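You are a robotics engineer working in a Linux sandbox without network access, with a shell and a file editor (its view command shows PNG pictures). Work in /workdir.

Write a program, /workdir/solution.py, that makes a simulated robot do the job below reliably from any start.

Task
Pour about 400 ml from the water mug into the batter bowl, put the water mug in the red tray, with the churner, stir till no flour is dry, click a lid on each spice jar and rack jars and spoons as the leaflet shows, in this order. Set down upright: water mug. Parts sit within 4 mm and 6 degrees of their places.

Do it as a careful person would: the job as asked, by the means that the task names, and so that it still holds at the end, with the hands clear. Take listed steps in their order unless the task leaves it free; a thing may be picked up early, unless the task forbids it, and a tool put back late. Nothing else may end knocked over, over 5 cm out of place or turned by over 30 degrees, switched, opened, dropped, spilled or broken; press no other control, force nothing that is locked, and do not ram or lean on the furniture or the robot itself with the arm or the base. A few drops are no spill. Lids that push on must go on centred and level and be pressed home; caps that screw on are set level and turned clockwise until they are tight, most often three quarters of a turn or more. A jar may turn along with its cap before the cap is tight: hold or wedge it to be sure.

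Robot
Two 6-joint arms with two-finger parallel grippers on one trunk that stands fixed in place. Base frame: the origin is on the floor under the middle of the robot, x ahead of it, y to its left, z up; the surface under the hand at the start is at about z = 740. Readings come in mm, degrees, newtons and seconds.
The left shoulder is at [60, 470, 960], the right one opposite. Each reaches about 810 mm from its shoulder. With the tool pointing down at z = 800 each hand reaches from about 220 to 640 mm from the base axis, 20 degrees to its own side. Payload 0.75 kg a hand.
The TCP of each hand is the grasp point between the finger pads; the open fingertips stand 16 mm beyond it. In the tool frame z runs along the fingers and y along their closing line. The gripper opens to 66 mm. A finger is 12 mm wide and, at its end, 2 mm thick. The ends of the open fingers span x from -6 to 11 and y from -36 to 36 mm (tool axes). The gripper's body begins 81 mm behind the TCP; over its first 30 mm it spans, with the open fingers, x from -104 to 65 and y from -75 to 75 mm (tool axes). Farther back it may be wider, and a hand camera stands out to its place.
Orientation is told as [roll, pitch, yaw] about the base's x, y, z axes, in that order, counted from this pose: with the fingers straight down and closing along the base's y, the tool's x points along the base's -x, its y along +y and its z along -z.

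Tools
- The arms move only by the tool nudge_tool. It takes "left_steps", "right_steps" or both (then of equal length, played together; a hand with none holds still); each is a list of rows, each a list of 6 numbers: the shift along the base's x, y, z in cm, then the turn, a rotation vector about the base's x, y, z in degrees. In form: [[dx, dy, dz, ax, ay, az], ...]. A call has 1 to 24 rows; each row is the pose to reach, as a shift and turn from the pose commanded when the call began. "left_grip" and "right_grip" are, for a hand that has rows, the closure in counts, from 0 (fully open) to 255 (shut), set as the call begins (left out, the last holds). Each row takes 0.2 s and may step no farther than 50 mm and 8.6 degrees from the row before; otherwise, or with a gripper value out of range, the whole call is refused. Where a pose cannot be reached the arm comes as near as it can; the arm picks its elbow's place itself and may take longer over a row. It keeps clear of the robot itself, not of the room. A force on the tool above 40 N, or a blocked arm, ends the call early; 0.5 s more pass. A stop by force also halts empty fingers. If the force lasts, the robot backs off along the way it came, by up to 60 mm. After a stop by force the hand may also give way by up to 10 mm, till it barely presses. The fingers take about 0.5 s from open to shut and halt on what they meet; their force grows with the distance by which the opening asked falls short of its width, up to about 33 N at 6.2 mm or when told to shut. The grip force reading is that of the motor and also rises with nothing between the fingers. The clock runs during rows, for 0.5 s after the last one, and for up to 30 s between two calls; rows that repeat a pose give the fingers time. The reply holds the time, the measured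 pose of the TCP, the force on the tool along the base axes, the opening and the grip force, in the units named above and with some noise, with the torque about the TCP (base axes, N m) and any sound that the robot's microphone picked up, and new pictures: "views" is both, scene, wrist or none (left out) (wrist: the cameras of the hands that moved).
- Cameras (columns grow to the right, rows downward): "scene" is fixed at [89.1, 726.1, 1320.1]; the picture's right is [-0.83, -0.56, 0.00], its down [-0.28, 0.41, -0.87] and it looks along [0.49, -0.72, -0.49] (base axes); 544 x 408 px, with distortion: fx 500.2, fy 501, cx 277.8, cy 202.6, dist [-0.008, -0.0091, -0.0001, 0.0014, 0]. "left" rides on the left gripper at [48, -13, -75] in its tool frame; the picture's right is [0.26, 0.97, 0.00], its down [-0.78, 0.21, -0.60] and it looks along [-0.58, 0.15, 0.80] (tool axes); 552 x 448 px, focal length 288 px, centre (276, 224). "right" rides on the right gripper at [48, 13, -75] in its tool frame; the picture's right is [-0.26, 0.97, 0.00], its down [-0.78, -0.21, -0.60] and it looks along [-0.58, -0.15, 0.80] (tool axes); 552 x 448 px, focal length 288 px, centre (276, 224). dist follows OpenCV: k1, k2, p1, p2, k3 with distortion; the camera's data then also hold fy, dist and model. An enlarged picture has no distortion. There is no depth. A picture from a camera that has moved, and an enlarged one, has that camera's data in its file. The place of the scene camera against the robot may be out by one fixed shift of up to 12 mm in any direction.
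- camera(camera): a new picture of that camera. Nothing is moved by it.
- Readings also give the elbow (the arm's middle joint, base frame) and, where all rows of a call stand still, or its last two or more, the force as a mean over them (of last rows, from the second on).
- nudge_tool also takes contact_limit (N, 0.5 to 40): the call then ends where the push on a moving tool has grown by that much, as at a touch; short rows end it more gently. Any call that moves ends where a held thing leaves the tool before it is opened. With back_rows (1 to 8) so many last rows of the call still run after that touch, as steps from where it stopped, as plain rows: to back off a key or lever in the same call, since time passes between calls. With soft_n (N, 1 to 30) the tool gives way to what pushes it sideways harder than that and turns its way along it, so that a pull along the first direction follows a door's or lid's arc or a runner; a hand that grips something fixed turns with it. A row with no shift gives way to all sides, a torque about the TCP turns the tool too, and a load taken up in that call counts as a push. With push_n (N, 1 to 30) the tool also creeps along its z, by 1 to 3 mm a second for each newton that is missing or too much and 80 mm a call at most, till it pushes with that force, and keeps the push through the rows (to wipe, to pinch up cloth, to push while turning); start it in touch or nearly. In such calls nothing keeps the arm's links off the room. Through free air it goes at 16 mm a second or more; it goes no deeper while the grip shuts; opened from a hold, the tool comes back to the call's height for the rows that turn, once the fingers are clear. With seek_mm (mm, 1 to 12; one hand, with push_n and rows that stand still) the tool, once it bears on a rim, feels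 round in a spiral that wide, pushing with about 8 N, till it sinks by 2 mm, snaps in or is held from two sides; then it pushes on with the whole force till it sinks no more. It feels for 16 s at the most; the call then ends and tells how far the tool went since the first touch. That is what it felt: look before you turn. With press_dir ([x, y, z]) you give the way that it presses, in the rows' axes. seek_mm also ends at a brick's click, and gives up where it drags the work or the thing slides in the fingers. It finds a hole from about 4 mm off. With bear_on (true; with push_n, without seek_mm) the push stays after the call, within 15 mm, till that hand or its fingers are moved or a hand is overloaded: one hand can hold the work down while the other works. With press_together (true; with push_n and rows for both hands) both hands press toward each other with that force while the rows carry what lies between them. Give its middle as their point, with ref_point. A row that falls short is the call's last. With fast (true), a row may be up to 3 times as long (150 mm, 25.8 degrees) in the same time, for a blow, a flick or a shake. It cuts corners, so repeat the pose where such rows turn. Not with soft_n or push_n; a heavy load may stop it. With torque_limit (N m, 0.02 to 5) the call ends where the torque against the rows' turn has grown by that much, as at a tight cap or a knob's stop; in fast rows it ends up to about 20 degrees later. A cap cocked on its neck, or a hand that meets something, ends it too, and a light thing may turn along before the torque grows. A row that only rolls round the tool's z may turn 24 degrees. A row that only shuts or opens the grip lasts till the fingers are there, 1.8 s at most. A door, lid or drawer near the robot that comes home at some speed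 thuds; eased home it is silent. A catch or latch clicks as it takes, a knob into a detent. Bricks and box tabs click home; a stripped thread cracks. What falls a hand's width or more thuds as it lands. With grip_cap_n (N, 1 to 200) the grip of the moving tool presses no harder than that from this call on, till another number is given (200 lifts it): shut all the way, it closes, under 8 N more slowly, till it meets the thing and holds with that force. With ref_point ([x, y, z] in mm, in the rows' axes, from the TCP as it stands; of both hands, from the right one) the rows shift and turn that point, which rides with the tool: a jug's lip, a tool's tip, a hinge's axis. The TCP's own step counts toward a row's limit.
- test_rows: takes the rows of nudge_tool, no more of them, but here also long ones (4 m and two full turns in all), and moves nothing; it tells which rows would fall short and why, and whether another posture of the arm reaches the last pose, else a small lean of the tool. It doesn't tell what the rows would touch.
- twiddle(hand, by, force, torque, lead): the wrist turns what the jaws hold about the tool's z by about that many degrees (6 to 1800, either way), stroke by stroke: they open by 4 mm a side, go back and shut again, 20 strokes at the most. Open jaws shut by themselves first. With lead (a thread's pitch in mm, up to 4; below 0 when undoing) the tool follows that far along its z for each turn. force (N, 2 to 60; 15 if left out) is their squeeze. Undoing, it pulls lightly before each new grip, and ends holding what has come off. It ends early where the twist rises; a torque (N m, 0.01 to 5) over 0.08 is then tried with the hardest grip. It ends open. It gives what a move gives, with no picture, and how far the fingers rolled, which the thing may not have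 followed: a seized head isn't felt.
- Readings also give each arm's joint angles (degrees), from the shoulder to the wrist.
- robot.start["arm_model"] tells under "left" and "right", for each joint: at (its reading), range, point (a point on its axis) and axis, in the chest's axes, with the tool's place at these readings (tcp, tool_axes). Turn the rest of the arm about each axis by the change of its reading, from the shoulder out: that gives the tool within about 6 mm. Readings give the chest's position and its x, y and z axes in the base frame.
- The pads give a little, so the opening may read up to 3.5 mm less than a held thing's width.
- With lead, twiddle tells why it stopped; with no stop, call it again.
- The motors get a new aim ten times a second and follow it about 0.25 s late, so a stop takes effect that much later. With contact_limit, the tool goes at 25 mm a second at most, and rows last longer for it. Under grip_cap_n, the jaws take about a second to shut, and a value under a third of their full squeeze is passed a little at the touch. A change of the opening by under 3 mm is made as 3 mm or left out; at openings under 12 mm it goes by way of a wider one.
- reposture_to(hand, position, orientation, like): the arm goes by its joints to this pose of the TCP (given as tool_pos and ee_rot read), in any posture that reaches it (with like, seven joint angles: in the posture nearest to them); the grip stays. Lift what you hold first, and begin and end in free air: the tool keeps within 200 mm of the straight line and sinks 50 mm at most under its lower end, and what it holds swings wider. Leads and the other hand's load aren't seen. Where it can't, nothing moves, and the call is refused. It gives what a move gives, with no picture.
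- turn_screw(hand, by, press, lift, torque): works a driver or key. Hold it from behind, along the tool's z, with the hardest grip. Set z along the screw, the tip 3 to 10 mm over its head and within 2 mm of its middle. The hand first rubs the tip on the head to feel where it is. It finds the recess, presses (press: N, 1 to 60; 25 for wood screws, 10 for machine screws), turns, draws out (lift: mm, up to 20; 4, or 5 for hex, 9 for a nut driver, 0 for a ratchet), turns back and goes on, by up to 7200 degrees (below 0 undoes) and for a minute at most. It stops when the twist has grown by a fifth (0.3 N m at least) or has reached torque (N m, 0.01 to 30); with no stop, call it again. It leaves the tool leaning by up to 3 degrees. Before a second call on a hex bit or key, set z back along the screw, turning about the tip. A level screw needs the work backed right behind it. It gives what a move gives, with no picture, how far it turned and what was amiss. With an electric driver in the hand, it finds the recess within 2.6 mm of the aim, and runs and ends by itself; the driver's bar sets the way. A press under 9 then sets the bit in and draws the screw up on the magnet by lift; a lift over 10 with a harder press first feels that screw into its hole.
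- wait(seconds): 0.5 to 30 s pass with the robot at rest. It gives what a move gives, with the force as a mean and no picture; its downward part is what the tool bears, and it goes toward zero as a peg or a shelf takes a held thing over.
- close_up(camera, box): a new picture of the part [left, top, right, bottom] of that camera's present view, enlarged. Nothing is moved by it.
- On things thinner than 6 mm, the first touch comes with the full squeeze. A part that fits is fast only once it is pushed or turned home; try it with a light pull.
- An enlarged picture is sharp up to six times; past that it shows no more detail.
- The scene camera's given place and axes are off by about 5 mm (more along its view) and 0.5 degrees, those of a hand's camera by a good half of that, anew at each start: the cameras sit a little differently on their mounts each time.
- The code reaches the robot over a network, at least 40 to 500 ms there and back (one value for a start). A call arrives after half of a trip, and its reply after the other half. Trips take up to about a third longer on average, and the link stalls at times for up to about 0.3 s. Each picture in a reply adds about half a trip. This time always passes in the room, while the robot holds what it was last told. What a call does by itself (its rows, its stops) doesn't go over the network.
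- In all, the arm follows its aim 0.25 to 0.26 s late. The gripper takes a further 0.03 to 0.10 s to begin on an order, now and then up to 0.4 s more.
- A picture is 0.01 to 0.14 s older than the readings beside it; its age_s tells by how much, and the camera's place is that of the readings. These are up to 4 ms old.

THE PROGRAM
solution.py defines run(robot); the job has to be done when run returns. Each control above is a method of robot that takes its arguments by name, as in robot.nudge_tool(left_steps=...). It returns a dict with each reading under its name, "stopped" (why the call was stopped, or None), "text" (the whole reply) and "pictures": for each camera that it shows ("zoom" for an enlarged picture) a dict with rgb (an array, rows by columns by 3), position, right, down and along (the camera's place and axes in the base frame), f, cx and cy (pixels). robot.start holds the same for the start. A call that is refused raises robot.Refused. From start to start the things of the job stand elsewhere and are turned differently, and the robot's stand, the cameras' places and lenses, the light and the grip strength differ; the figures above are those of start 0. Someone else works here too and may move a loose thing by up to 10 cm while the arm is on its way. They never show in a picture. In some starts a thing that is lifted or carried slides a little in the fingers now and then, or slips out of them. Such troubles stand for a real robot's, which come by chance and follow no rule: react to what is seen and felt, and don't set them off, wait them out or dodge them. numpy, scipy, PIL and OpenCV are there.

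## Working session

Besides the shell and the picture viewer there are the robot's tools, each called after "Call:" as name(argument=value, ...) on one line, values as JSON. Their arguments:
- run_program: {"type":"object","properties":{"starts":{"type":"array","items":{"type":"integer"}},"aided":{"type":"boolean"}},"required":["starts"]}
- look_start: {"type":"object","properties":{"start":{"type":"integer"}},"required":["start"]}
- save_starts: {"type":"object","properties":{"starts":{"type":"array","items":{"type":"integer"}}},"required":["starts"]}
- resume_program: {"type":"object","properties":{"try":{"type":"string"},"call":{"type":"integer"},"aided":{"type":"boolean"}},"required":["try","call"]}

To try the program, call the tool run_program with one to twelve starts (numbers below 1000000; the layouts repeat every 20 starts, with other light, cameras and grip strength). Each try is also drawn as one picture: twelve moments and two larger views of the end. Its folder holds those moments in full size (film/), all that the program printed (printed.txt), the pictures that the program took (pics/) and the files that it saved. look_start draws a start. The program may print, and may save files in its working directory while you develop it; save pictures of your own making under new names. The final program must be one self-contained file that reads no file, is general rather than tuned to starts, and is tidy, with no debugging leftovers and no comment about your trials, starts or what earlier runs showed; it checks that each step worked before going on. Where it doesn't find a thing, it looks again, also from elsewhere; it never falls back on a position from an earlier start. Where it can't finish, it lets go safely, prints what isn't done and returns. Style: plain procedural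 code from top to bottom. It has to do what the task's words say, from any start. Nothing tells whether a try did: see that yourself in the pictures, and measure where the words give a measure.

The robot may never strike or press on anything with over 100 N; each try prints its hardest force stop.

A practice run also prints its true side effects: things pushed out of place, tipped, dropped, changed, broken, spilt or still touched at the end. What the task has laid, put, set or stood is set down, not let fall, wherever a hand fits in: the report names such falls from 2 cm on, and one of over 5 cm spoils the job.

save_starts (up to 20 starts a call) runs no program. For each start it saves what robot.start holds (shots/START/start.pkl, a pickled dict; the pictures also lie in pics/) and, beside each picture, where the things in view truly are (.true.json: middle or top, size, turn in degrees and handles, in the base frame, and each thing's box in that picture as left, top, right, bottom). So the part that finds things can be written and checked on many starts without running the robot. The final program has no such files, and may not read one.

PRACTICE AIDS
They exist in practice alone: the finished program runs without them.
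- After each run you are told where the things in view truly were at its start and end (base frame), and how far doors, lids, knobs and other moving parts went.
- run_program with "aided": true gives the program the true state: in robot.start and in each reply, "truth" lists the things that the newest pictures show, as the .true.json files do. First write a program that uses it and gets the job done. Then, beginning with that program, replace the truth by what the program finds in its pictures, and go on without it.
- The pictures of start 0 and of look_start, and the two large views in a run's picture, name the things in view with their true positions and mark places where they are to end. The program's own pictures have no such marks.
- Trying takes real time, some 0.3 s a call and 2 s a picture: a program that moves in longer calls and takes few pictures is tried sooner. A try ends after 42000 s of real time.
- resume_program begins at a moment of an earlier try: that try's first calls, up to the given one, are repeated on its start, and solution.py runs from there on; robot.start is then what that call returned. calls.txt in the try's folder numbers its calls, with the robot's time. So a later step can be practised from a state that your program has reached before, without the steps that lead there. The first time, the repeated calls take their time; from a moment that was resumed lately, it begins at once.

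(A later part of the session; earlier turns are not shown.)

```bash
cd /workdir; cat parts/c_view.py parts/d_things.py | tail -n +331
```

```text
    out = np.array([direction(angle) for angle in angles])
    return colour, np.r_[centre, height] + radius * out, np.cross(UP, out), out


def line(colour, start, end, out, count):
    start, end = np.array(start, float), np.array(end, float)
    points = np.linspace(start, end, count + 2)[1:-1]
    return colour, points, np.tile(unit(end - start), (count, 1)), np.tile(np.array(out, float), (count, 1))


def rod(colour, start, end, radius, eye, count):
    """Both sides of a round bar as seen from the eye."""
    start, end = np.array(start, float), np.array(end, float)
    along = unit(end - start)
    toward = eye - start - along * ((eye - start) @ along)
    sine = min(radius / length(toward), 0.9)
    outs = [sine * unit(toward) + s * np.sqrt(1 - sine ** 2) * np.cross(along, unit(toward)) for s in (1, -1)]
    return [line(colour, start + radius * out, end + radius * out, out, count) for out in outs]


def round_end(colour, rings, end, eye):
    """The tip of a turned shaft that lies along x, as seen from the eye."""
    points = np.array([(x, radius * np.cos(a), SHAFT_HEIGHT + radius * np.sin(a))
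                       for x, radius in rings for a in np.radians(np.arange(0, 360, 5))])
    ray = unit(points.mean(0) - eye)
    aside = unit(np.cross(ray, (end, 0, 0)))
    outs = np.array([np.cos(a) * np.cross(aside, ray) + np.sin(a) * aside for a in np.radians(np.linspace(-45, 45, 7))])
    return colour, points[(points @ outs.T).argmax(0)], np.cross(ray, outs), outs


def outline(thing, eye):
    """The edges of a thing that show from the eye, all in the thing's frame."""
    around = np.arange(0, 360, 12)
    if thing.kind == 'lid':
        return [arc('steel', LID_RADIUS, LID_HEIGHT, around)]
    if thing.kind == 'bowl':
        return [arc(None, BOWL_RIM, BOWL_HEIGHT, around)]
    if thing.kind == 'capped':
        return [arc('steel', LID_RADIUS, CAPPED_HEIGHT, around)]
    if thing.kind == 'jar':
        if np.hypot(eye[0], eye[1]) < 0.3 * (eye[2] - SPICE_HEIGHT):
            return [arc(thing.name, SPICE_RADIUS, SPICE_HEIGHT, around)]
        return [arc(thing.name, SPICE_RADIUS, SPICE_HEIGHT, heading(eye) + np.linspace(105, 255, 16))] \
            + rod(thing.name, (0, 0, 24), (0, 0, 38), JAR_RADIUS, eye, 4)
    if thing.kind == 'mug':
        return [arc('mug', MUG_RIM, MUG_HEIGHT, around[2:-1])] \
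            + rod(None, (48, 0, 117), (66, 0, 117), 5.5, eye, 4) + rod(None, (MUG_HANDLE, 0, 55), (MUG_HANDLE, 0, 103), 5.5, eye, 4)
    if thing.kind == 'tray':
        return [line('red', rot_z(a) @ (55.5, -38, 6), rot_z(a) @ (55.5, 38, 6), direction(a), 7) for a in range(0, 360, 90)]
    if thing.kind == 'churner':
        return rod('wood', (-84, 0, SHAFT_HEIGHT), (76, 0, SHAFT_HEIGHT), 7.5, eye, 12) \
            + [round_end('wood', rings, end, eye) for end, rings in CHURNER_ENDS.items()]
    if thing.kind == 'spoon':
        corners = np.r_[SPOON_RIM, SPOON_RIM[-2::-1] * [1, -1, 1]]
        return [line('china', a, b, unit(np.cross(UP, b - a)), 2) for a, b in zip(corners, corners[1:])]
    pieces = [line('teak', (-159, 72, RACK_TOP), (47, 72, RACK_TOP), (0, 1, 0), 14)]
    for x, y in HOLES.values():
        a, b, c, d = np.array([x, y - 33, RACK_TOP]) + np.array([[-1, -1, 0], [1, -1, 0], [1, 1, 0], [-1, 1, 0]]) * LABEL
        pieces += [line('china', a, b, (0, -1, 0), 5), line('china', b, c, (1, 0, 0), 3), line('china', c, d, (0, 1, 0), 5)]
    return pieces


def trace(view, colour, points, tangents, outs, reach):
    """Look for an edge across each point of an outline: its pixel, the normal, and whether it was found."""
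    pixels = project(view, points)
    normals = unit(project(view, points + 0.2 * tangents) - pixels)[:, ::-1] * [1, -1]
    normals *= np.sign(((project(view, points + 0.2 * outs) - pixels) * normals).sum(1))[:, None]
    steps = np.arange(-reach - 3, reach + 3.01, 0.5)
    across = pixels[:, None] + steps[:, None] * normals[:, None]
    rgb = sample(view.rgb, across)
    contrast = np.pad(length(rgb[:, 2:] - rgb[:, :-2]), ((0, 0), (1, 1)))
    if colour:
        inside = likeness(sample(view.colour, across), colour)
        drop = inside[:, 2:-10] - inside[:, 10:-2]
    else:
        drop = contrast[:, 6:-6] / 25
    index = np.arange(len(points))
    peak = (drop * (1 - 0.4 * (steps[6:-6] / reach) ** 2)).argmax(1)
    found = drop[index, peak] > 0.2
    window = peak[:, None] + np.arange(3, 10)
    peak = window[index, contrast[index[:, None], window].argmax(1)]
    before, top, after = (contrast[index, peak + k] for k in (-1, 0, 1))
    offset = steps[peak] + 0.5 * np.clip(0.5 * (before - after) / np.minimum(before - 2 * top + after, -1e-6), -1, 1)
    edges = pixels + offset[:, None] * normals
    return edges, normals, found & (sample(view.free, edges) > 0.99)


def edge_misfit(view, points, edges, normals):
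    """Pixels from projected points to their edges, and how that changes as each point moves."""
    seen = (points - view.place) @ view.axes
    slope = np.c_[normals, -(normals * seen[:, :2]).sum(1) / seen[:, 2]] * view.f / seen[:, 2:]
    return ((project(view, points) - edges) * normals).sum(1), slope @ view.axes.T


def sight(view, thing, spread, reaches=(8, 4, 2.5)):
    """Fit a thing's outline to one view. It may shift (mm) and turn along and about its axes by about `spread`."""
    fit = Record(origin=thing.origin, axes=thing.axes, thing=thing)
    change = np.zeros(6)
    prior = np.maximum(np.array(spread, float), 1e-3) ** -2
    for reach in reaches:
        pieces = outline(thing, to_local(fit, view.place))
        local = np.concatenate([piece[1] for piece in pieces])
        shown = shows(view, to_world(fit, local))
        if shown.sum() < 10:
            return None
        traced = [trace(view, colour, to_world(fit, p), t @ fit.axes.T, o @ fit.axes.T, reach if colour else min(reach, 3))
                  for colour, p, t, o in pieces]
        edges, normals, found = (np.concatenate(part) for part in zip(*traced))
        found &= shown
        for _ in range(3):
            misfit, slope = edge_misfit(view, to_world(fit, local), edges, normals)
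            slope = slope @ fit.axes
            rows = np.c_[slope, np.radians(np.cross(local, slope))]
            weighted = rows.T * found / (1 + (3 * misfit / reach) ** 2)
            change = change - np.linalg.solve(weighted @ rows + np.diag(prior), weighted @ misfit + prior * change)
            fit.origin, fit.axes = to_world(thing, change[:3]), thing.axes @ turn(change[3:])
    good = found & (abs(misfit) < 0.6 + 2 * EDGE_NOISE[thing.kind])
    fit.local, fit.edges, fit.normals = local[good], edges[good], normals[good]
    fit.shown, fit.match = shown.mean(), good.sum() / shown.sum()
    return fit


def convincing(fit):
    return fit is not None and fit.match > 0.6 and fit.shown * fit.match > (0.15 if fit.thing.kind == 'rack' else 0.45)


def loosen(thing, shift, yaw):
    """Forget where a thing is to within this much."""
    index = 34 + 3 * thing.number + np.arange(3)
    state.spread[index, index] += np.array([shift, shift, yaw]) ** 2


def absorb(views):
    """Refine the arms' errors and the things' places by the sightings in these views."""
    prior = np.linalg.inv(state.spread)
    moved = np.zeros(len(prior))
    jitter = np.diag(np.array([0.4] * 3 + [np.radians(0.08)] * 3) ** -2)
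    for width in (8, 4, 2, 1.2):
        information, pull = prior.copy(), prior @ moved
        for view in views:
            rows, misfits, weights = [], [], []
            for fit in view.sightings:
                points = to_world(fit.thing, fit.local)
                misfit, slope = edge_misfit(view, points, fit.edges, fit.normals)
                row = np.zeros((len(points), 6 + len(prior)))
                row[:, :6] = -np.c_[slope, np.cross(points - view.place, slope)]
                row[:, 40 + 3 * fit.thing.number:][:, :3] = \
                    np.c_[slope[:, :2], np.radians(np.cross(points - fit.thing.origin, slope)[:, 2])]
                noise = EDGE_NOISE[fit.thing.kind]
                misfit -= BLUR_SHARE * misfit.mean()
                rows.append(row - BLUR_SHARE * row.mean(0))
                misfits.append(misfit)
                weights.append(0.3 / noise ** 2 / (1 + (misfit / (width * 2 * noise)) ** 2))
            if not rows:
                continue
            rows = np.concatenate(rows)
            rows[:, 6:][:, error_slice(view.hand)] = rows[:, :6] @ camera_slopes(view)
            weighted = rows.T * np.concatenate(weights)
            square, push = weighted @ rows, weighted @ np.concatenate(misfits)
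            share = square[6:, :6] @ np.linalg.inv(square[:6, :6] + jitter)
            information += square[6:, 6:] - share @ square[:6, 6:]
            pull += push[6:] - share @ push[:6]
        step = -np.linalg.solve(information, pull)
        moved += step
        adjust_errors(step, views)
        for thing, (x, y, yaw) in zip(state.things, step[34:].reshape(-1, 3)):
            thing.origin, thing.axes = thing.origin + [x, y, 0], rot_z(yaw) @ thing.axes
    state.spread = np.linalg.inv(information)


def list_things():
    """Each thing is 'lost' till its place is 'known'; it may then be 'held', and a lid on its jar is 'used'."""
    names = [(kind, kind) for kind in ('rack', 'tray', 'bowl', 'mug', 'churner')] + [('jar', name) for name in SPICES] \
        + [('spoon', 'spoon %d' % n) for n in (1, 2)] + [('lid', 'lid %d' % n) for n in range(1, 7)]
    state.things = [Record(number=number, kind=kind, name=name, origin=at((0, 0), 0), axes=np.eye(3),
                           status='lost', support=None, home=None, snapped=False) for number, (kind, name) in enumerate(names)]


def sightings_of(thing, views, shift):
    fits = [sight(view, thing, (shift, shift, shift / 2, 0, 0, shift / 2)) for view in views
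            if thing.kind != 'bowl' and unit(view.place - thing.origin)[2] > 0.5]
    return [fit for fit in fits if convincing(fit)]


def match_rim(views, origin, reach, step):
    """Search near a place for the faint rim of the glass bowl: how clearly it shows, and where the bowl stands."""
    shifts = np.arange(-reach, reach + 0.1, step)
    places = origin + np.stack(np.meshgrid(shifts, shifts, [0]), -1).reshape(-1, 1, 3)
    outs = np.array([direction(angle) for angle in range(0, 360, 3)])
    total, count = 0, 20
    for view in views:
        rings = [places + (BOWL_RIM + out) * outs + (BOWL_HEIGHT - 2) * UP for out in (-0.7, 1.3, 3, 5)]
        rim, edge, near, far = (sample(view.rgb, project(view, ring)) for ring in rings)
        shown = shows(view, rings[1])
        total = total + ((np.minimum(length(rim - edge), 14) - np.minimum(length(near - far), 14)) * shown).sum(1)
        count = count + shown.sum(1)
    return (total / count).max(), places[(total / count).argmax(), 0]


def head_first(churner, views):
    """The churner's axes with x toward its head, the end that is fluted."""
    roughness = {}
    for end in (1, -1):
        patch = to_world(churner, [[(end * x, y, 26) for y in np.linspace(-9, 9, 19)] for x in (96, 100, 104)])
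        looks = [sample(view.colour, project(view, patch))[..., 2].mean(0) for view in views
                 if shows(view, patch).all() and unit(view.place - patch[1, 9])[2] > 0.7]
        roughness[end] = np.mean([abs(np.diff(look[::2], 2)).mean() for look in looks] or [np.nan])
    return churner.axes @ rot_z(180 if roughness[-1] > roughness[1] else 0)


def place_things(views):
    """Search the views for all lost things. Gives those that were found."""
    lost = [thing for thing in state.things if thing.status == 'lost']
    for thing in lost:
        ruled_out = []
        if thing.kind == 'bowl' and thing.home:
            clarity, place = match_rim([view for view in views if unit(view.place - thing.origin)[2] > 0.7][:3]
                                       or views[:1], thing.origin, 110, 2)
            if clarity > 1.8:
                thing.origin, thing.status = place, 'known'
        while thing.status == 'lost' and len(ruled_out) < 3:
            score, place, yaw = search(thing, views, ruled_out)
            if score < 0.22:
                break
            ruled_out.append(place)
            trial = posed(thing, place, rot_z(yaw))
            if thing.support and side_distance(thing.support, place) < 0:
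                trial.origin = at(place, thing.origin[2] - TABLE)
            else:
                trial.support = None
            if thing.kind == 'bowl' or sightings_of(trial, views, 8):
                thing.origin, thing.support, thing.status = trial.origin, trial.support, 'known'
                thing.axes = head_first(trial, views) if thing.kind == 'churner' else trial.axes
    return [thing for thing in lost if thing.status == 'known']


def calibrate(views):
    """Find all things in the survey and fit the arms' errors and the places to it."""
    calibrate_roughly(views)
    for _ in range(2):
        list_things()
        place_things(views)
        for shift in (8, 2):
            state.spread = np.diag(np.r_[np.tile(ERROR_SPREAD, 2), np.full(3 * len(state.things), 20)] ** 2)
            for view in views:
                view.sightings = [fit for thing in known_things() for fit in sightings_of(thing, [view], shift)]
            absorb(views)
```

```bash
cd /workdir; cat parts/e_plan.py
```

```text
# ------------------------------------------------------------- keeping clear

# Boxes round the rail, the bracket, the camera and the wrist: x from, x to, half width, z from, z to.
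HAND_BOXES = ((-36, 36, 75, -111, -81), (-104, -36, 32, -125, -81), (38, 65, 26, -88, -62), (-40, 40, 42, -215, -111))
HAND_POINTS = np.array([(x, y, z) for x0, x1, half, z0, z1 in HAND_BOXES
                        for x in np.linspace(x0, x1, 4) for y in np.linspace(-half, half, 2 + half // 12)
                        for z in np.linspace(z0, z1, 2 + (z1 - z0) // 40)])
FINGER_POINTS = np.array([FINGER[k:k + 4] + t * (FINGER[k + 4:k + 8] - FINGER[k:k + 4])
                          for k in (0, 4) for t in np.linspace(0, 1, 6)]).reshape(-1, 3)
STAND_FRONT = 190.0


def arm_points(hand, path, gap):
    """Points on the hand and forearm, and points on the fingers, all along a path."""
    local = np.concatenate([(FINGER_POINTS + [0, gap / 2, 0]) * [1, side, 1] for side in (-1, 1)])
    body, fingers = [], []
    for q in path:
        point, axes = tool_pose(hand, q)
        body += [point + HAND_POINTS @ axes.T, np.linspace(*links(hand, q)[:2], 8) - 45 * UP]
        fingers.append(point + local @ axes.T)
    return np.concatenate(body), np.concatenate(fingers)


def clearance(points, things):
    """The least distance of points from these things, the leaflet behind the rack and the robot's stand."""
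    least = np.maximum(points[:, 0] - STAND_FRONT + 30, points[:, 2] - TABLE - 130).min()
    if state.leaflet:
        x, y, z = to_local(state.leaflet, points).T
        least = min(least, np.max([(85 + 0.42 * z - y) * 0.92, abs(x + 15) - 245, z - 275], axis=0).min())
    points = points[points[:, 2] < TABLE + MUG_HEIGHT + 40]
    for thing in things if len(points) else ():
        x, y, z = to_local(thing, points).T
        for x0, x1, y0, y1, margin, top in BULK[thing.kind]:
            across, above = box_distance(x, y, x0, x1, y0, y1) - margin, z - top
            least = min(least, np.where((across > 0) & (above > 0), np.hypot(across, above), np.maximum(across, above)).min())
    return least


def path_clearance(hand, path):
    """The least distance of an arm and its load from anything, the table included."""
    arm = state.arms[hand]
    points = list(arm_points(hand, path, arm.gap))
    if arm.load:
        load = to_world(arm.grasp, bulk_points(arm.load))
        points += [point + load @ axes.T for point, axes in (tool_pose(hand, q) for q in path)]
    points = np.concatenate(points)
    return min(clearance(points, known_things()), points[:, 2].min() - TABLE)


def raised(hand, q, height):
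    """The same hand pose lifted to a height, and drawn in as far as that takes."""
    point, axes = tool_pose(hand, q)
    if height <= point[2] - TABLE:
        return q
    for back in range(0, 200, 15):
        lifted = joints_for(hand, at(point, height) - back * direction(azimuth_to(hand, point)), axes, q)
        if within_limits(lifted):
            return lifted
    return q


def forward(axes):
    """The heading at right angles to the closing line, away from the hand's camera."""
    return heading(np.cross(axes[:, 1], UP))


def squared(hand, point, axes):
    """Tool axes turned about the vertical to face away from the shoulder."""
    return rot_z(azimuth_to(hand, point) - forward(axes)) @ axes


def travel(hand, goal):
    """Go to a joint pose by the lowest way that keeps clear. The mug goes slowly and stays upright."""
    arm = state.arms[hand]
    other = 'left' if hand == 'right' else 'right'
    if SIDE[other] * tool_pose(other)[0][1] > -380:
        park(other)
    with_mug = arm.load is the('mug')
    need = min(22, path_clearance(hand, [arm.q]) - 2, path_clearance(hand, [goal]) - 2)
    far = apart(tool_pose(hand)[0], tool_pose(hand, goal)[0]) > 120
    ways = []
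    for height in (0, 130, 165, 200, 240, 280, 330)[far:]:
        tops = [raised(hand, q, height) for q in (arm.q, goal)]
        if with_mug:
            tops[1:1] = [joints_for(hand, point, squared(hand, point, axes))
                         for point, axes in (tool_pose(hand, q) for q in tops)]
        corners = [arm.q] + tops + [goal]
        path = np.concatenate([np.linspace(a, b, 2 + int(abs(a - b).max() / 4)) for a, b in zip(corners, corners[1:])])
        ways.append((path_clearance(hand, path), corners[1:]))
        if ways[-1][0] > need:
            break
    for corner in max(ways, key=lambda way: way[0])[1]:
        if abs(corner - arm.q).max() > 0.7:
            swing(hand, corner, 0.45 if with_mug else 1.0)


def park(hand):
    """Go up and aside, clear of the table's things and of the other arm."""
    swing(hand, raised(hand, state.arms[hand].q, 260))
    swing(hand, joints_for(hand, SHOULDER[hand] + [280, -SIDE[hand] * 30, 90], tool_axes(0)))


def strain(q):
    """How awkward a posture is for fine work."""
    if not within_limits(q) or abs(q[3]) > 85:
        return np.inf
    return (q[3] / 45) ** 2 + (q[5] / 120) ** 2 + max(0, 48 - q[2]) / 7 + max(0, q[1] - 60) / 4 + max(0, 12 - abs(q[4])) / 6


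# ----------------------------------------------------------------- looking

SURVEY = {  # reach, azimuth, height, tilt, roll
    'right': [(350, 25, 310, 20, 90), (330, 35, 230, -25, 60), (380, 20, 270, -25, 30), (410, 40, 230, -15, 15),
              (400, 35, 340, 5, 0), (330, 5, 320, -25, 0), (440, -5, 260, -5, -15), (270, 45, 250, 30, -45),
              (390, 45, 340, 10, -105), (480, 25, 250, 35, -135)],
    'left': [(510, -55, 360, 10, -150), (450, -50, 240, 10, -135), (370, -35, 260, 30, -135), (490, -65, 270, 35, -105),
             (420, -50, 300, -15, -30), (460, -15, 330, 25, 0), (270, -15, 300, 10, 30), (430, -35, 250, -25, 60),
             (450, -15, 240, 40, 105), (500, 0, 300, 30, 150)],
}
WANTED_SHARE = {'rack': 0.55, 'churner': 0.6, 'bowl': 0.85, 'tray': 0.75}


def take_view(hand):
    """A picture from a hand at rest."""
    return make_view(hand, command(hand, [state.arms[hand].aim_q], views='wrist')['pictures'][hand])


def enlarge(view, point, radius):
    """An enlarged picture of the part of a view round a point."""
    half = radius * view.f / ((point - view.place) @ view.axes[:, 2])
    box = np.clip(project(view, point) + [[-half], [half]], 0, view.free.shape[::-1])
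    try:
        reply = state.robot.close_up(camera=view.hand, box=[int(side) for side in box.ravel()])
    except state.robot.Refused:
        return view
    return make_view(view.hand, reply['pictures']['zoom'])


def survey_views(swerve):
    """Pictures of the whole table from the empty hands, with all poses swung aside by an angle."""
    views = []
    for hand in SIDE:
        park(hand)
    for hand, poses in SURVEY.items():
        if not state.arms[hand].load:
            set_gap(hand, FULL_GAP)
            for reach, azimuth, height, tilt, roll in poses:
                point = at(SHOULDER[hand] + reach * direction(azimuth + swerve), height)
                swing(hand, joints_for(hand, point, tool_axes(azimuth + swerve, tilt, roll)))
                views.append(take_view(hand))
            park(hand)
    return views


def survey():
    """Calibrate the arms and find everything, with more pictures as long as something is missing."""
    views = []
    for swerve in (0, -12, 10):
        views += survey_views(swerve)
        calibrate(views)
        if len(known_things()) == len(state.things):
            break
    for thing in known_things():
        thing.home = Record(origin=thing.origin, axes=thing.axes)
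    state.leaflet = the('rack').home


def eye_pose(hand, target, distance, azimuth, tilt, roll=0):
    """Joint readings that put a point into the free middle of the hand's picture."""
    axes = tool_axes(azimuth, tilt, roll)
    return joints_for(hand, target - axes @ [48 - 0.31 * distance, 0, 0.95 * distance - 75], axes)


def views_round(place):
    """Three pictures of the table round a place, from the nearer empty hand."""
    hand = min(SIDE, key=lambda hand: apart(SHOULDER[hand], place) + 999 * bool(state.arms[hand].load))
    if not state.arms[hand].load:
        set_gap(hand, FULL_GAP)
    views = []
    for roll in (-65, 0, 65):
        poses = [eye_pose(hand, at(place, 30), 350, azimuth_to(hand, place), tilt, roll) for tilt in range(-15, 60, 12)]
        for q in [q for q in poses if strain(q) < 4 and path_clearance(hand, [q]) > 30][:1]:
            travel(hand, q)
            views.append(take_view(hand))
    return views


def find_in(views):
    found = place_things(views) if views else []
    for thing in found:
        loosen(thing, 20, 20)
    for shift in (8, 2) if found else ():
        for view in views:
            view.sightings = [fit for thing in found for fit in sightings_of(thing, [view], shift)]
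        absorb(views)
    for thing in found:
        if not thing.home or (thing.kind == 'rack' and apart(thing.origin, thing.home.origin) > 50):
            thing.home = Record(origin=thing.origin, axes=thing.axes)
        state.leaflet = state.leaflet or the('rack').home


def find_lost():
    """Look for what is lost: first where it last was, then all over the table. The rest is 'missing'."""
    for thing in state.things:
        if thing.status == 'lost' and thing.home:
            find_in(views_round(thing.origin))
    for swerve in (5, -8):
        if any(thing.status == 'lost' for thing in state.things):
            find_in(survey_views(swerve))
    for thing in state.things:
        if thing.status == 'lost':
            thing.status = 'missing'


def measure(view, target):
    """Refine a thing's place by a view. False if it does not show about where it was thought to be."""
    view.sightings = []
    if target.kind == 'bowl':
        clarity, place = match_rim([enlarge(view, at(target.origin, BOWL_HEIGHT), 115)], target.origin, 18, 1)
        if clarity < 2.5:
            return False
        target.origin = place
    else:
        fit = sight(view, target, (8, 8, 1, 0, 0, 5), (20, 10, 5, 3))
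        if not convincing(fit):
            return False
        jump = apart(fit.origin, target.origin)
        target.origin, target.axes = at(fit.origin, target.origin[2] - TABLE), fit.axes
        loosen(target, max(0.7, jump), 0.3 if jump < 2 else 3)
        view.sightings = [fit]
    for thing in known_things(target):
        if not thing.support:
            view.sightings += [fit for fit in sightings_of(thing, [view], 3) if apart(fit.origin, thing.origin) < 2.5]
    absorb([view])
    return True


def vantages(hand, target, point, axes):
    """Joint poses near a working pose from which a thing shows well, the best first."""
    arm = state.arms[hand]
    view = blank_view(hand, arm.q, arm.lens)
    with_mug = arm.load is the('mug')
    tilt = np.degrees(np.arccos(-axes[2, 2]))
    edges = to_world(target, np.concatenate([piece[1] for piece in outline(target, 300 * UP)]))
    choices = []
    for steeper in (0,) if with_mug or tilt < 15 else np.arange(0, tilt + 1, 14):
        turned = turn(steeper * unit(np.cross(UP, axes[:, 2]))) @ axes
        for x, y, z in product((0, -22, -50, 30), (0, -60, 60, -120, 120), (-85, -110, -145, -190, -250)):
            eye = point + turned @ [x, y, z] + (80 * UP if with_mug else 0)
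            view.q = joints_for(hand, eye, squared(hand, eye, turned) if with_mug else turned)
            if strain(view.q) < 7:
                view.place, view.axes = camera_pose(view)
                share = min(shows(view, edges).mean() / WANTED_SHARE.get(target.kind, 0.95), 1)
                slant = max(0, 0.8 - unit(view.place - edges.mean(0))[2])
                choices.append((length(eye - point) / 120 + abs(y) / 100 + steeper / 50 + 6 * slant - 5 * share, view.q))
    tried = []
    for _, q in sorted(choices, key=lambda choice: choice[0]):
        eye = tool_pose(hand, q)[0]
        if all(length(eye - other) > 50 for other in tried) and path_clearance(hand, [q]) > 14:
            tried.append(eye)
            yield q


def lose(thing):
    thing.status = 'lost'
    raise Trouble('the %s is not where it was' % thing.name)


def inspect(hand, target, point, axes):
    """Measure a thing from near a working pose, and from elsewhere if it does not show."""
    was = target.origin
    for q in islice(vantages(hand, target, point, axes), 2):
        travel(hand, q)
        if measure(take_view(hand), target):
            break
    else:
        lose(target)
    if apart(was, target.origin) > 15:
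        raise Trouble('the %s has moved' % target.name)
```

```bash
cd /workdir; cat parts/f_hands.py
```

```text
# ---------------------------------------------------------------- handling
# A hold is how the tool takes a thing, in the thing's frame. A site is where a thing stands or is
# to stand; its yaw is None where any will do. A stance is a hand with a hold at a site.

HOVER = 85.0
LIFT = 35.0
ROUND = ('lid', 'capped')
EASY_COST, RESTAGE_COST = 7.0, 4.0


def make_hold(pad, axes, depth, opening, gaps, cost, **more):
    """The pads meet at `pad`, `depth` beyond the TCP; `gaps` is the range of the opening when they hold."""
    return Record(**{'point': np.array(pad) - depth * axes[:, 2], 'axes': axes, 'away': -HOVER * axes[:, 2],
                     'opening': opening, 'gaps': gaps, 'cost': cost, 'exact': True, **more})


def round_holds(kind):
    for tilt in (0, 10, 20, 28, 35, 42, 49, 56):
        lowest = 8 * np.cos(np.radians(tilt)) + 6 * np.sin(np.radians(tilt)) + 2.5
        pad, depth = (lowest, 8) if kind == 'lid' else (CAPPED_HEIGHT - 7, 6)
        yield make_hold(pad * UP, tool_axes(0, tilt), depth, 57, (44, 50), tilt / (9 if kind == 'lid' else 13))


def spoon_holds():
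    """At the root of the handle. A hold that leans sideways may roll the spoon, so it only serves to bring it near."""
    for facing, lean, sideways in product((180, 0), (0, 10, 20, 30, 40, -15), (0, -12, 12, -23, 23, -33, 33)):
        axes = turn([sideways, 0, 0]) @ tool_axes(facing, lean)
        yield make_hold((16, 0, 21), axes, 6, 38, (9, 26), abs(lean) / 15 + abs(sideways) / 8, exact=not sideways)


def mug_holds():
    """One finger inside the rim and one outside, opposite the lip that pours and well aside of the handle."""
    for side, tilt, aside in product((1, -1), (22, 30, 38, 45, 51), (*range(-115, -24, 10), *range(25, 116, 10))):
        lip = rot_z(aside + 180)
        pad = lip @ [-39, -side * (16 * np.sin(np.radians(tilt)) - 5), MUG_HEIGHT - 6]
        yield make_hold(pad, lip @ tool_axes(90 * side, tilt), 0, 30, (1.2, 11), abs(tilt - 38) / 15,
                        away=55 * UP, lip=lip, side=side)


HOLDS = {
    'lid': list(round_holds('lid')), 'capped': list(round_holds('capped')),
    'spoon': list(spoon_holds()), 'mug': list(mug_holds()),
    'churner': [make_hold((-66, 0, 13.5), tool_axes(180, tilt), 6, 40, (11, 18), abs(tilt) / 8) for tilt in (0, -12, 12, 24)],
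    'rack': [make_hold((x, -28, 21), turn([0, sideways, 0]) @ tool_axes(90, lean), 9, 36, (15, 25), lean / 15 + sideways / 6)
             for x, lean, sideways in product((-23,), (10, 20, 30, 40), (0, 8, 15))],
}


def make_site(origin, yaw=None, support=None):
    return Record(origin=origin, yaw=yaw, support=support)


def site_of(thing):
    return make_site(thing.origin, None if thing.kind in ROUND else yaw_of(thing), thing.support)


def work_pose(stance, origin=None, yaw=None):
    spin = rot_z(stance.yaw if yaw is None else yaw)
    return (stance.site.origin if origin is None else origin) + spin @ stance.hold.point, spin @ stance.hold.axes


def room_for(stance, thing):
    """The clearance on the way in and out of a stance; none if the arm cannot go that way."""
    point, axes = work_pose(stance)
    there = posed(thing, stance.site.origin, rot_z(stance.yaw))
    shifts = [t * there.axes @ stance.hold.away for t in (1, 0.6, 0.3, 0.12, 0)] + [t * LIFT * UP for t in (0.4, 1)]
    path = [joints_for(stance.hand, point + shift, axes) for shift in shifts]
    if max(map(strain, path)) == np.inf or abs(np.diff(path, axis=0)).max() > 50:
        return 0
    body, fingers = arm_points(stance.hand, path, stance.hold.opening)
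    if thing.kind in ('mug', 'spoon') and stance.site.origin is not thing.origin:
        fingers = np.r_[fingers, to_world(there, bulk_points(thing)) + 4 * UP]
    if fingers[:, 2].min() < TABLE + 1:
        return 0
    return min(clearance(body, known_things(thing) + [there]), body[:, 2].min() - TABLE - 3,
               clearance(fingers, known_things(thing, stance.site.support)))


def best_stance(hand, thing, hold, site, bound=np.inf):
    """The easiest way for a hand to bring a hold to a site, if one costs less than the bound."""
    yaws = [site.yaw]
    if site.yaw is None:
        swerves = np.arange(-135, 136, 15) if hold.axes[2, 2] < -0.999 else np.arange(-64, 65, 8)
        yaws = azimuth_to(hand, site.origin) - forward(hold.axes) + swerves
    stances = [Record(hand=hand, hold=hold, site=site, yaw=yaw) for yaw in yaws]
    for stance in stances:
        stance.cost = strain(joints_for(hand, *work_pose(stance)))
    best = None
    for stance in sorted(stances, key=lambda stance: stance.cost):
        room = room_for(stance, thing) if stance.cost < bound else 0
        stance.cost += max(0, 12 - room) ** 2 / 16
        if room > 1.5 and stance.cost < bound:
            best, bound = stance, stance.cost
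    return best


def stances_at(thing, site, holds):
    """All hands and holds that work at a site, the easiest first."""
    stances = [best_stance(hand, thing, hold, site) for hand in SIDE for hold in holds
               if apart(SHOULDER[hand], site.origin) < 800]
    return sorted(filter(None, stances), key=lambda stance: stance.cost + stance.hold.cost)


def best_move(thing, stances, site):
    """Of these stances, the one whose hold serves best at another site too: cost and both stances."""
    best = (np.inf, None, None)
    for stance in stances:
        cost = stance.cost + stance.hold.cost
        other = cost < best[0] and best_stance(stance.hand, thing, stance.hold, site, best[0] - cost)
        if other:
            best = (cost + other.cost, stance, other)
    return best


def free_sites(thing, hands):
    """Bare places for a thing that these hands reach with ease, those near it first."""
    spots = table_grid(25).reshape(-1, 3)
    spots = spots[(spots[:, 0] > STAND_FRONT + 80) & (spots[:, 0] < 640) & (abs(spots[:, 1] + 90) < 520)]
    room = np.min([side_distance(other, spots) - 45 * (other.kind == 'rack') for other in known_things(thing)], axis=0)
    room -= length(bulk_points(thing)[:, :2]).max()
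    cost = length(spots - thing.origin) / 150 + np.maximum(0, 45 - room) / 12 + 99 * (room < 14)
    for hand in hands:
        reach = length((spots - SHOULDER[hand])[:, :2])
        cost += np.maximum(0, reach - 530) / 25 + np.maximum(0, 400 - reach) / 50
    chosen = []
    for number in np.argsort(cost)[:min(np.sum(cost < 99), 120)]:
        if len(chosen) < 10 and all(apart(spots[number], spot) > 40 for spot in chosen):
            chosen.append(spots[number])
    turns = (180, 135, -135, 90, -90) if thing.kind == 'spoon' else (None,)
    return [make_site(spot, angle and azimuth_to(hands[-1], spot) + angle) for spot in chosen for angle in turns]


def plan_route(thing, goal, restage_cost):
    """The first move of the easiest route to a goal, which may lead by way of a free site."""
    holds = HOLDS[thing.kind]
    picks = stances_at(thing, site_of(thing), holds)
    best = best_move(thing, [pick for pick in picks if pick.hold.exact], goal)
    if best[0] > EASY_COST and picks:
        puts = stances_at(thing, goal, [hold for hold in holds if hold.exact])
        for site in free_sites(thing, [picks[0].hand, puts[0].hand]) if puts else ():
            cost, pick, put = best_move(thing, picks[:10], site)
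            if cost + restage_cost < best[0]:
                cost += restage_cost + best_move(thing, puts[:8], site)[0]
                best = min(best, (cost, pick, put), key=lambda move: move[0])
    return best[1:]


def held_pose(hand):
    point, axes = tool_pose(hand)
    grasp = state.arms[hand].grasp
    return point + axes @ grasp.origin, axes @ grasp.axes


def carry_pose(hand, origin, axes):
    """The tool pose that gives the load this pose."""
    grasp = state.arms[hand].grasp
    return origin - axes @ grasp.axes.T @ grasp.origin, axes @ grasp.axes.T


def note_grasp(hand, origin, axes):
    """Keep a pose as the load's, in the tool's frame."""
    point, tool = tool_pose(hand)
    state.arms[hand].grasp = Record(origin=(origin - point) @ tool, axes=tool.T @ axes)


def holding(hand):
    arm = state.arms[hand]
    return arm.pick.hold.gaps[0] < arm.gap < arm.pick.hold.gaps[1]


def check_load(hand, spread=None):
    """Make sure that the load is still there, and measure how it sits in the fingers."""
    arm = state.arms[hand]
    if not holding(hand):
        raise Trouble('the %s is not in the fingers' % arm.load.name)
    load = posed(arm.load, *held_pose(hand))
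    top = to_world(load, (0, 0, BULK[load.kind][0][5]))
    if spread and unit(camera_pose(Record(hand=hand, q=arm.q))[0] - top)[2] > 0.45:
        view = take_view(hand)
        view.free = view.past_fingers
        fit = sight(view, posed(load, *held_pose(hand)), spread, (20, 10, 5, 3))
        if fit and fit.match > 0.6:
            note_grasp(hand, fit.origin, fit.axes)


def grip(thing, stance):
    """Look at a thing, go to it and shut the fingers on it."""
    hand, hold, arm = stance.hand, stance.hold, state.arms[stance.hand]

    def pose(share):
        yaw = stance.yaw if thing.kind in ROUND else yaw_of(thing)
        point, axes = work_pose(stance, thing.origin, yaw)
        return point + share * rot_z(yaw) @ hold.away, axes

    set_gap(hand, hold.opening)
    inspect(hand, thing, *pose(0))
    travel(hand, joints_for(hand, *pose(1)))
    slide(hand, *pose(0.4))
    view = take_view(hand)
    fit = sight(view, thing, (4, 4, 1, 0, 0, 3), (12, 6, 3))
    if fit and fit.shown > 0.4 and fit.match < 0.35:
        lose(thing)
    if thing.kind in ROUND and unit(view.place - at(thing.origin, BULK[thing.kind][0][5]))[2] > 0.7:
        measure(view, thing)
    slide(hand, *pose(0), speed=0.6)
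    settle(hand, *pose(0), 1.0, 1.3)
    set_gap(hand, 0)
    arm.pick = stance
    if not holding(hand):
        set_gap(hand, hold.opening)
        slide(hand, *pose(1))
        lose(thing)
    if thing.kind in ROUND:
        thing.axes = rot_z(stance.yaw)
    stance.site, stance.yaw = site_of(thing), yaw_of(thing)
    arm.load, thing.status = thing, 'held'
    point, axes = tool_pose(hand)
    off_centre = (point + 6 * axes[:, 2] - pose(0)[0] - 6 * pose(0)[1][:, 2]) @ axes[:, 1]
    note_grasp(hand, thing.origin + (off_centre * axes[:, 1] if thing.kind not in ('mug', 'rack') else 0), thing.axes)


def pick_up(thing, stance):
    hand = stance.hand
    grip(thing, stance)
    point, axes = tool_pose(hand)
    slide(hand, point + LIFT * UP, axes, 0.5)
    check_load(hand, {'lid': (4, 4, 0.5, 0, 0, 0), 'capped': (4, 4, 0.5, 0, 0, 0), 'spoon': (3, 2, 2, 6, 4, 4)}.get(thing.kind))


def fetch(thing, goal):
    """Take a thing so that it can go to a goal, setting it down on the way if need be. Gives the stance there."""
    for restage_cost in (RESTAGE_COST, 3 * RESTAGE_COST, np.inf):
        pick, put = plan_route(thing, goal, restage_cost)
        if not pick:
            raise Trouble('no hand can bring the %s to its place' % thing.name)
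        pick_up(thing, pick)
        if put.site is goal:
            return put
        set_down(put)


def hover(stance, origin, height):
    """Bring the load over a place."""
    hand, axes = stance.hand, rot_z(stance.yaw)
    travel(hand, joints_for(hand, *carry_pose(hand, origin + max(height, LIFT) * UP, axes)))
    check_load(hand)
    slide(hand, *carry_pose(hand, origin + height * UP, axes), speed=0.6)


def centre(stance, origin, across):
    hand = stance.hand
    settle(hand, *carry_pose(hand, origin, rot_z(stance.yaw)), across, 2.0, state.arms[hand].grasp.origin)


def lower(stance, origin, top, bottom):
    """Step the load down between two heights over a place till something bears it. Gives its height then."""
    hand = stance.hand
    for height in np.linspace(top, bottom, 1 + int(np.ceil((top - bottom) / 3.5))):
        step_to(hand, *carry_pose(hand, origin + height * UP, rot_z(stance.yaw)), in_touch=True)
        reached = held_pose(hand)[0][2] - origin[2]
        if reached > height + 4:
            break
    return reached


def let_go(stance, opening=None):
    """Open the fingers and back away. The load stays at the height of the stance's site."""
    hand, arm = stance.hand, state.arms[stance.hand]
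    thing, (origin, axes) = arm.load, held_pose(hand)
    thing.origin, thing.axes = at(origin, stance.site.origin[2] - TABLE), rot_z(heading(axes[:, 0]))
    thing.support, thing.status, arm.load = stance.site.support, 'known', None
    loosen(thing, 3, 5)
    set_gap(hand, opening or stance.hold.opening)
    point, axes = tool_pose(hand)
    slide(hand, point + 0.8 * rot_z(stance.yaw) @ stance.hold.away, axes, 0.7)


def set_down(stance):
    """Stand the load on the table, the tray or the floor of a slot."""
    hover(stance, stance.site.origin, 14)
    centre(stance, stance.site.origin + 14 * UP, 1.0)
    lower(stance, stance.site.origin, 9, -2)
    let_go(stance)


def insert(stance, origin, mouth):
    """Lower the load to its seat through a mouth this high over it, feeling round if it lands on the edge."""
    hover(stance, origin, mouth + 7)
    rings = [(0, 0)] + [(1.8, angle) for angle in range(0, 360, 90)] + [(3.5, angle) for angle in range(45, 405, 60)]
    for radius, angle in rings:
        aim = origin + radius * direction(stance.yaw + angle)
        centre(stance, aim + (mouth + 5) * UP, 0.7)
        if lower(stance, aim, mouth + 1, mouth - 9) < mouth - 3.5:
            return lower(stance, aim, max(mouth - 12, -2), -2)
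    raise Trouble('the %s does not go in' % state.arms[stance.hand].load.name)


def put_aside(hand):
    """Set the load down where it was taken, or else on a free site."""
    arm = state.arms[hand]
    thing, source = arm.load, arm.pick.site
    sites = free_sites(thing, [hand])
    if not source.support and clearance(source.origin + bulk_points(thing) @ rot_z(arm.pick.yaw).T, known_things()) > 0:
        sites.insert(0, source)
    stances = filter(None, (best_stance(hand, thing, arm.pick.hold, site) for site in sites))
    set_down(next(stances, arm.pick))
```

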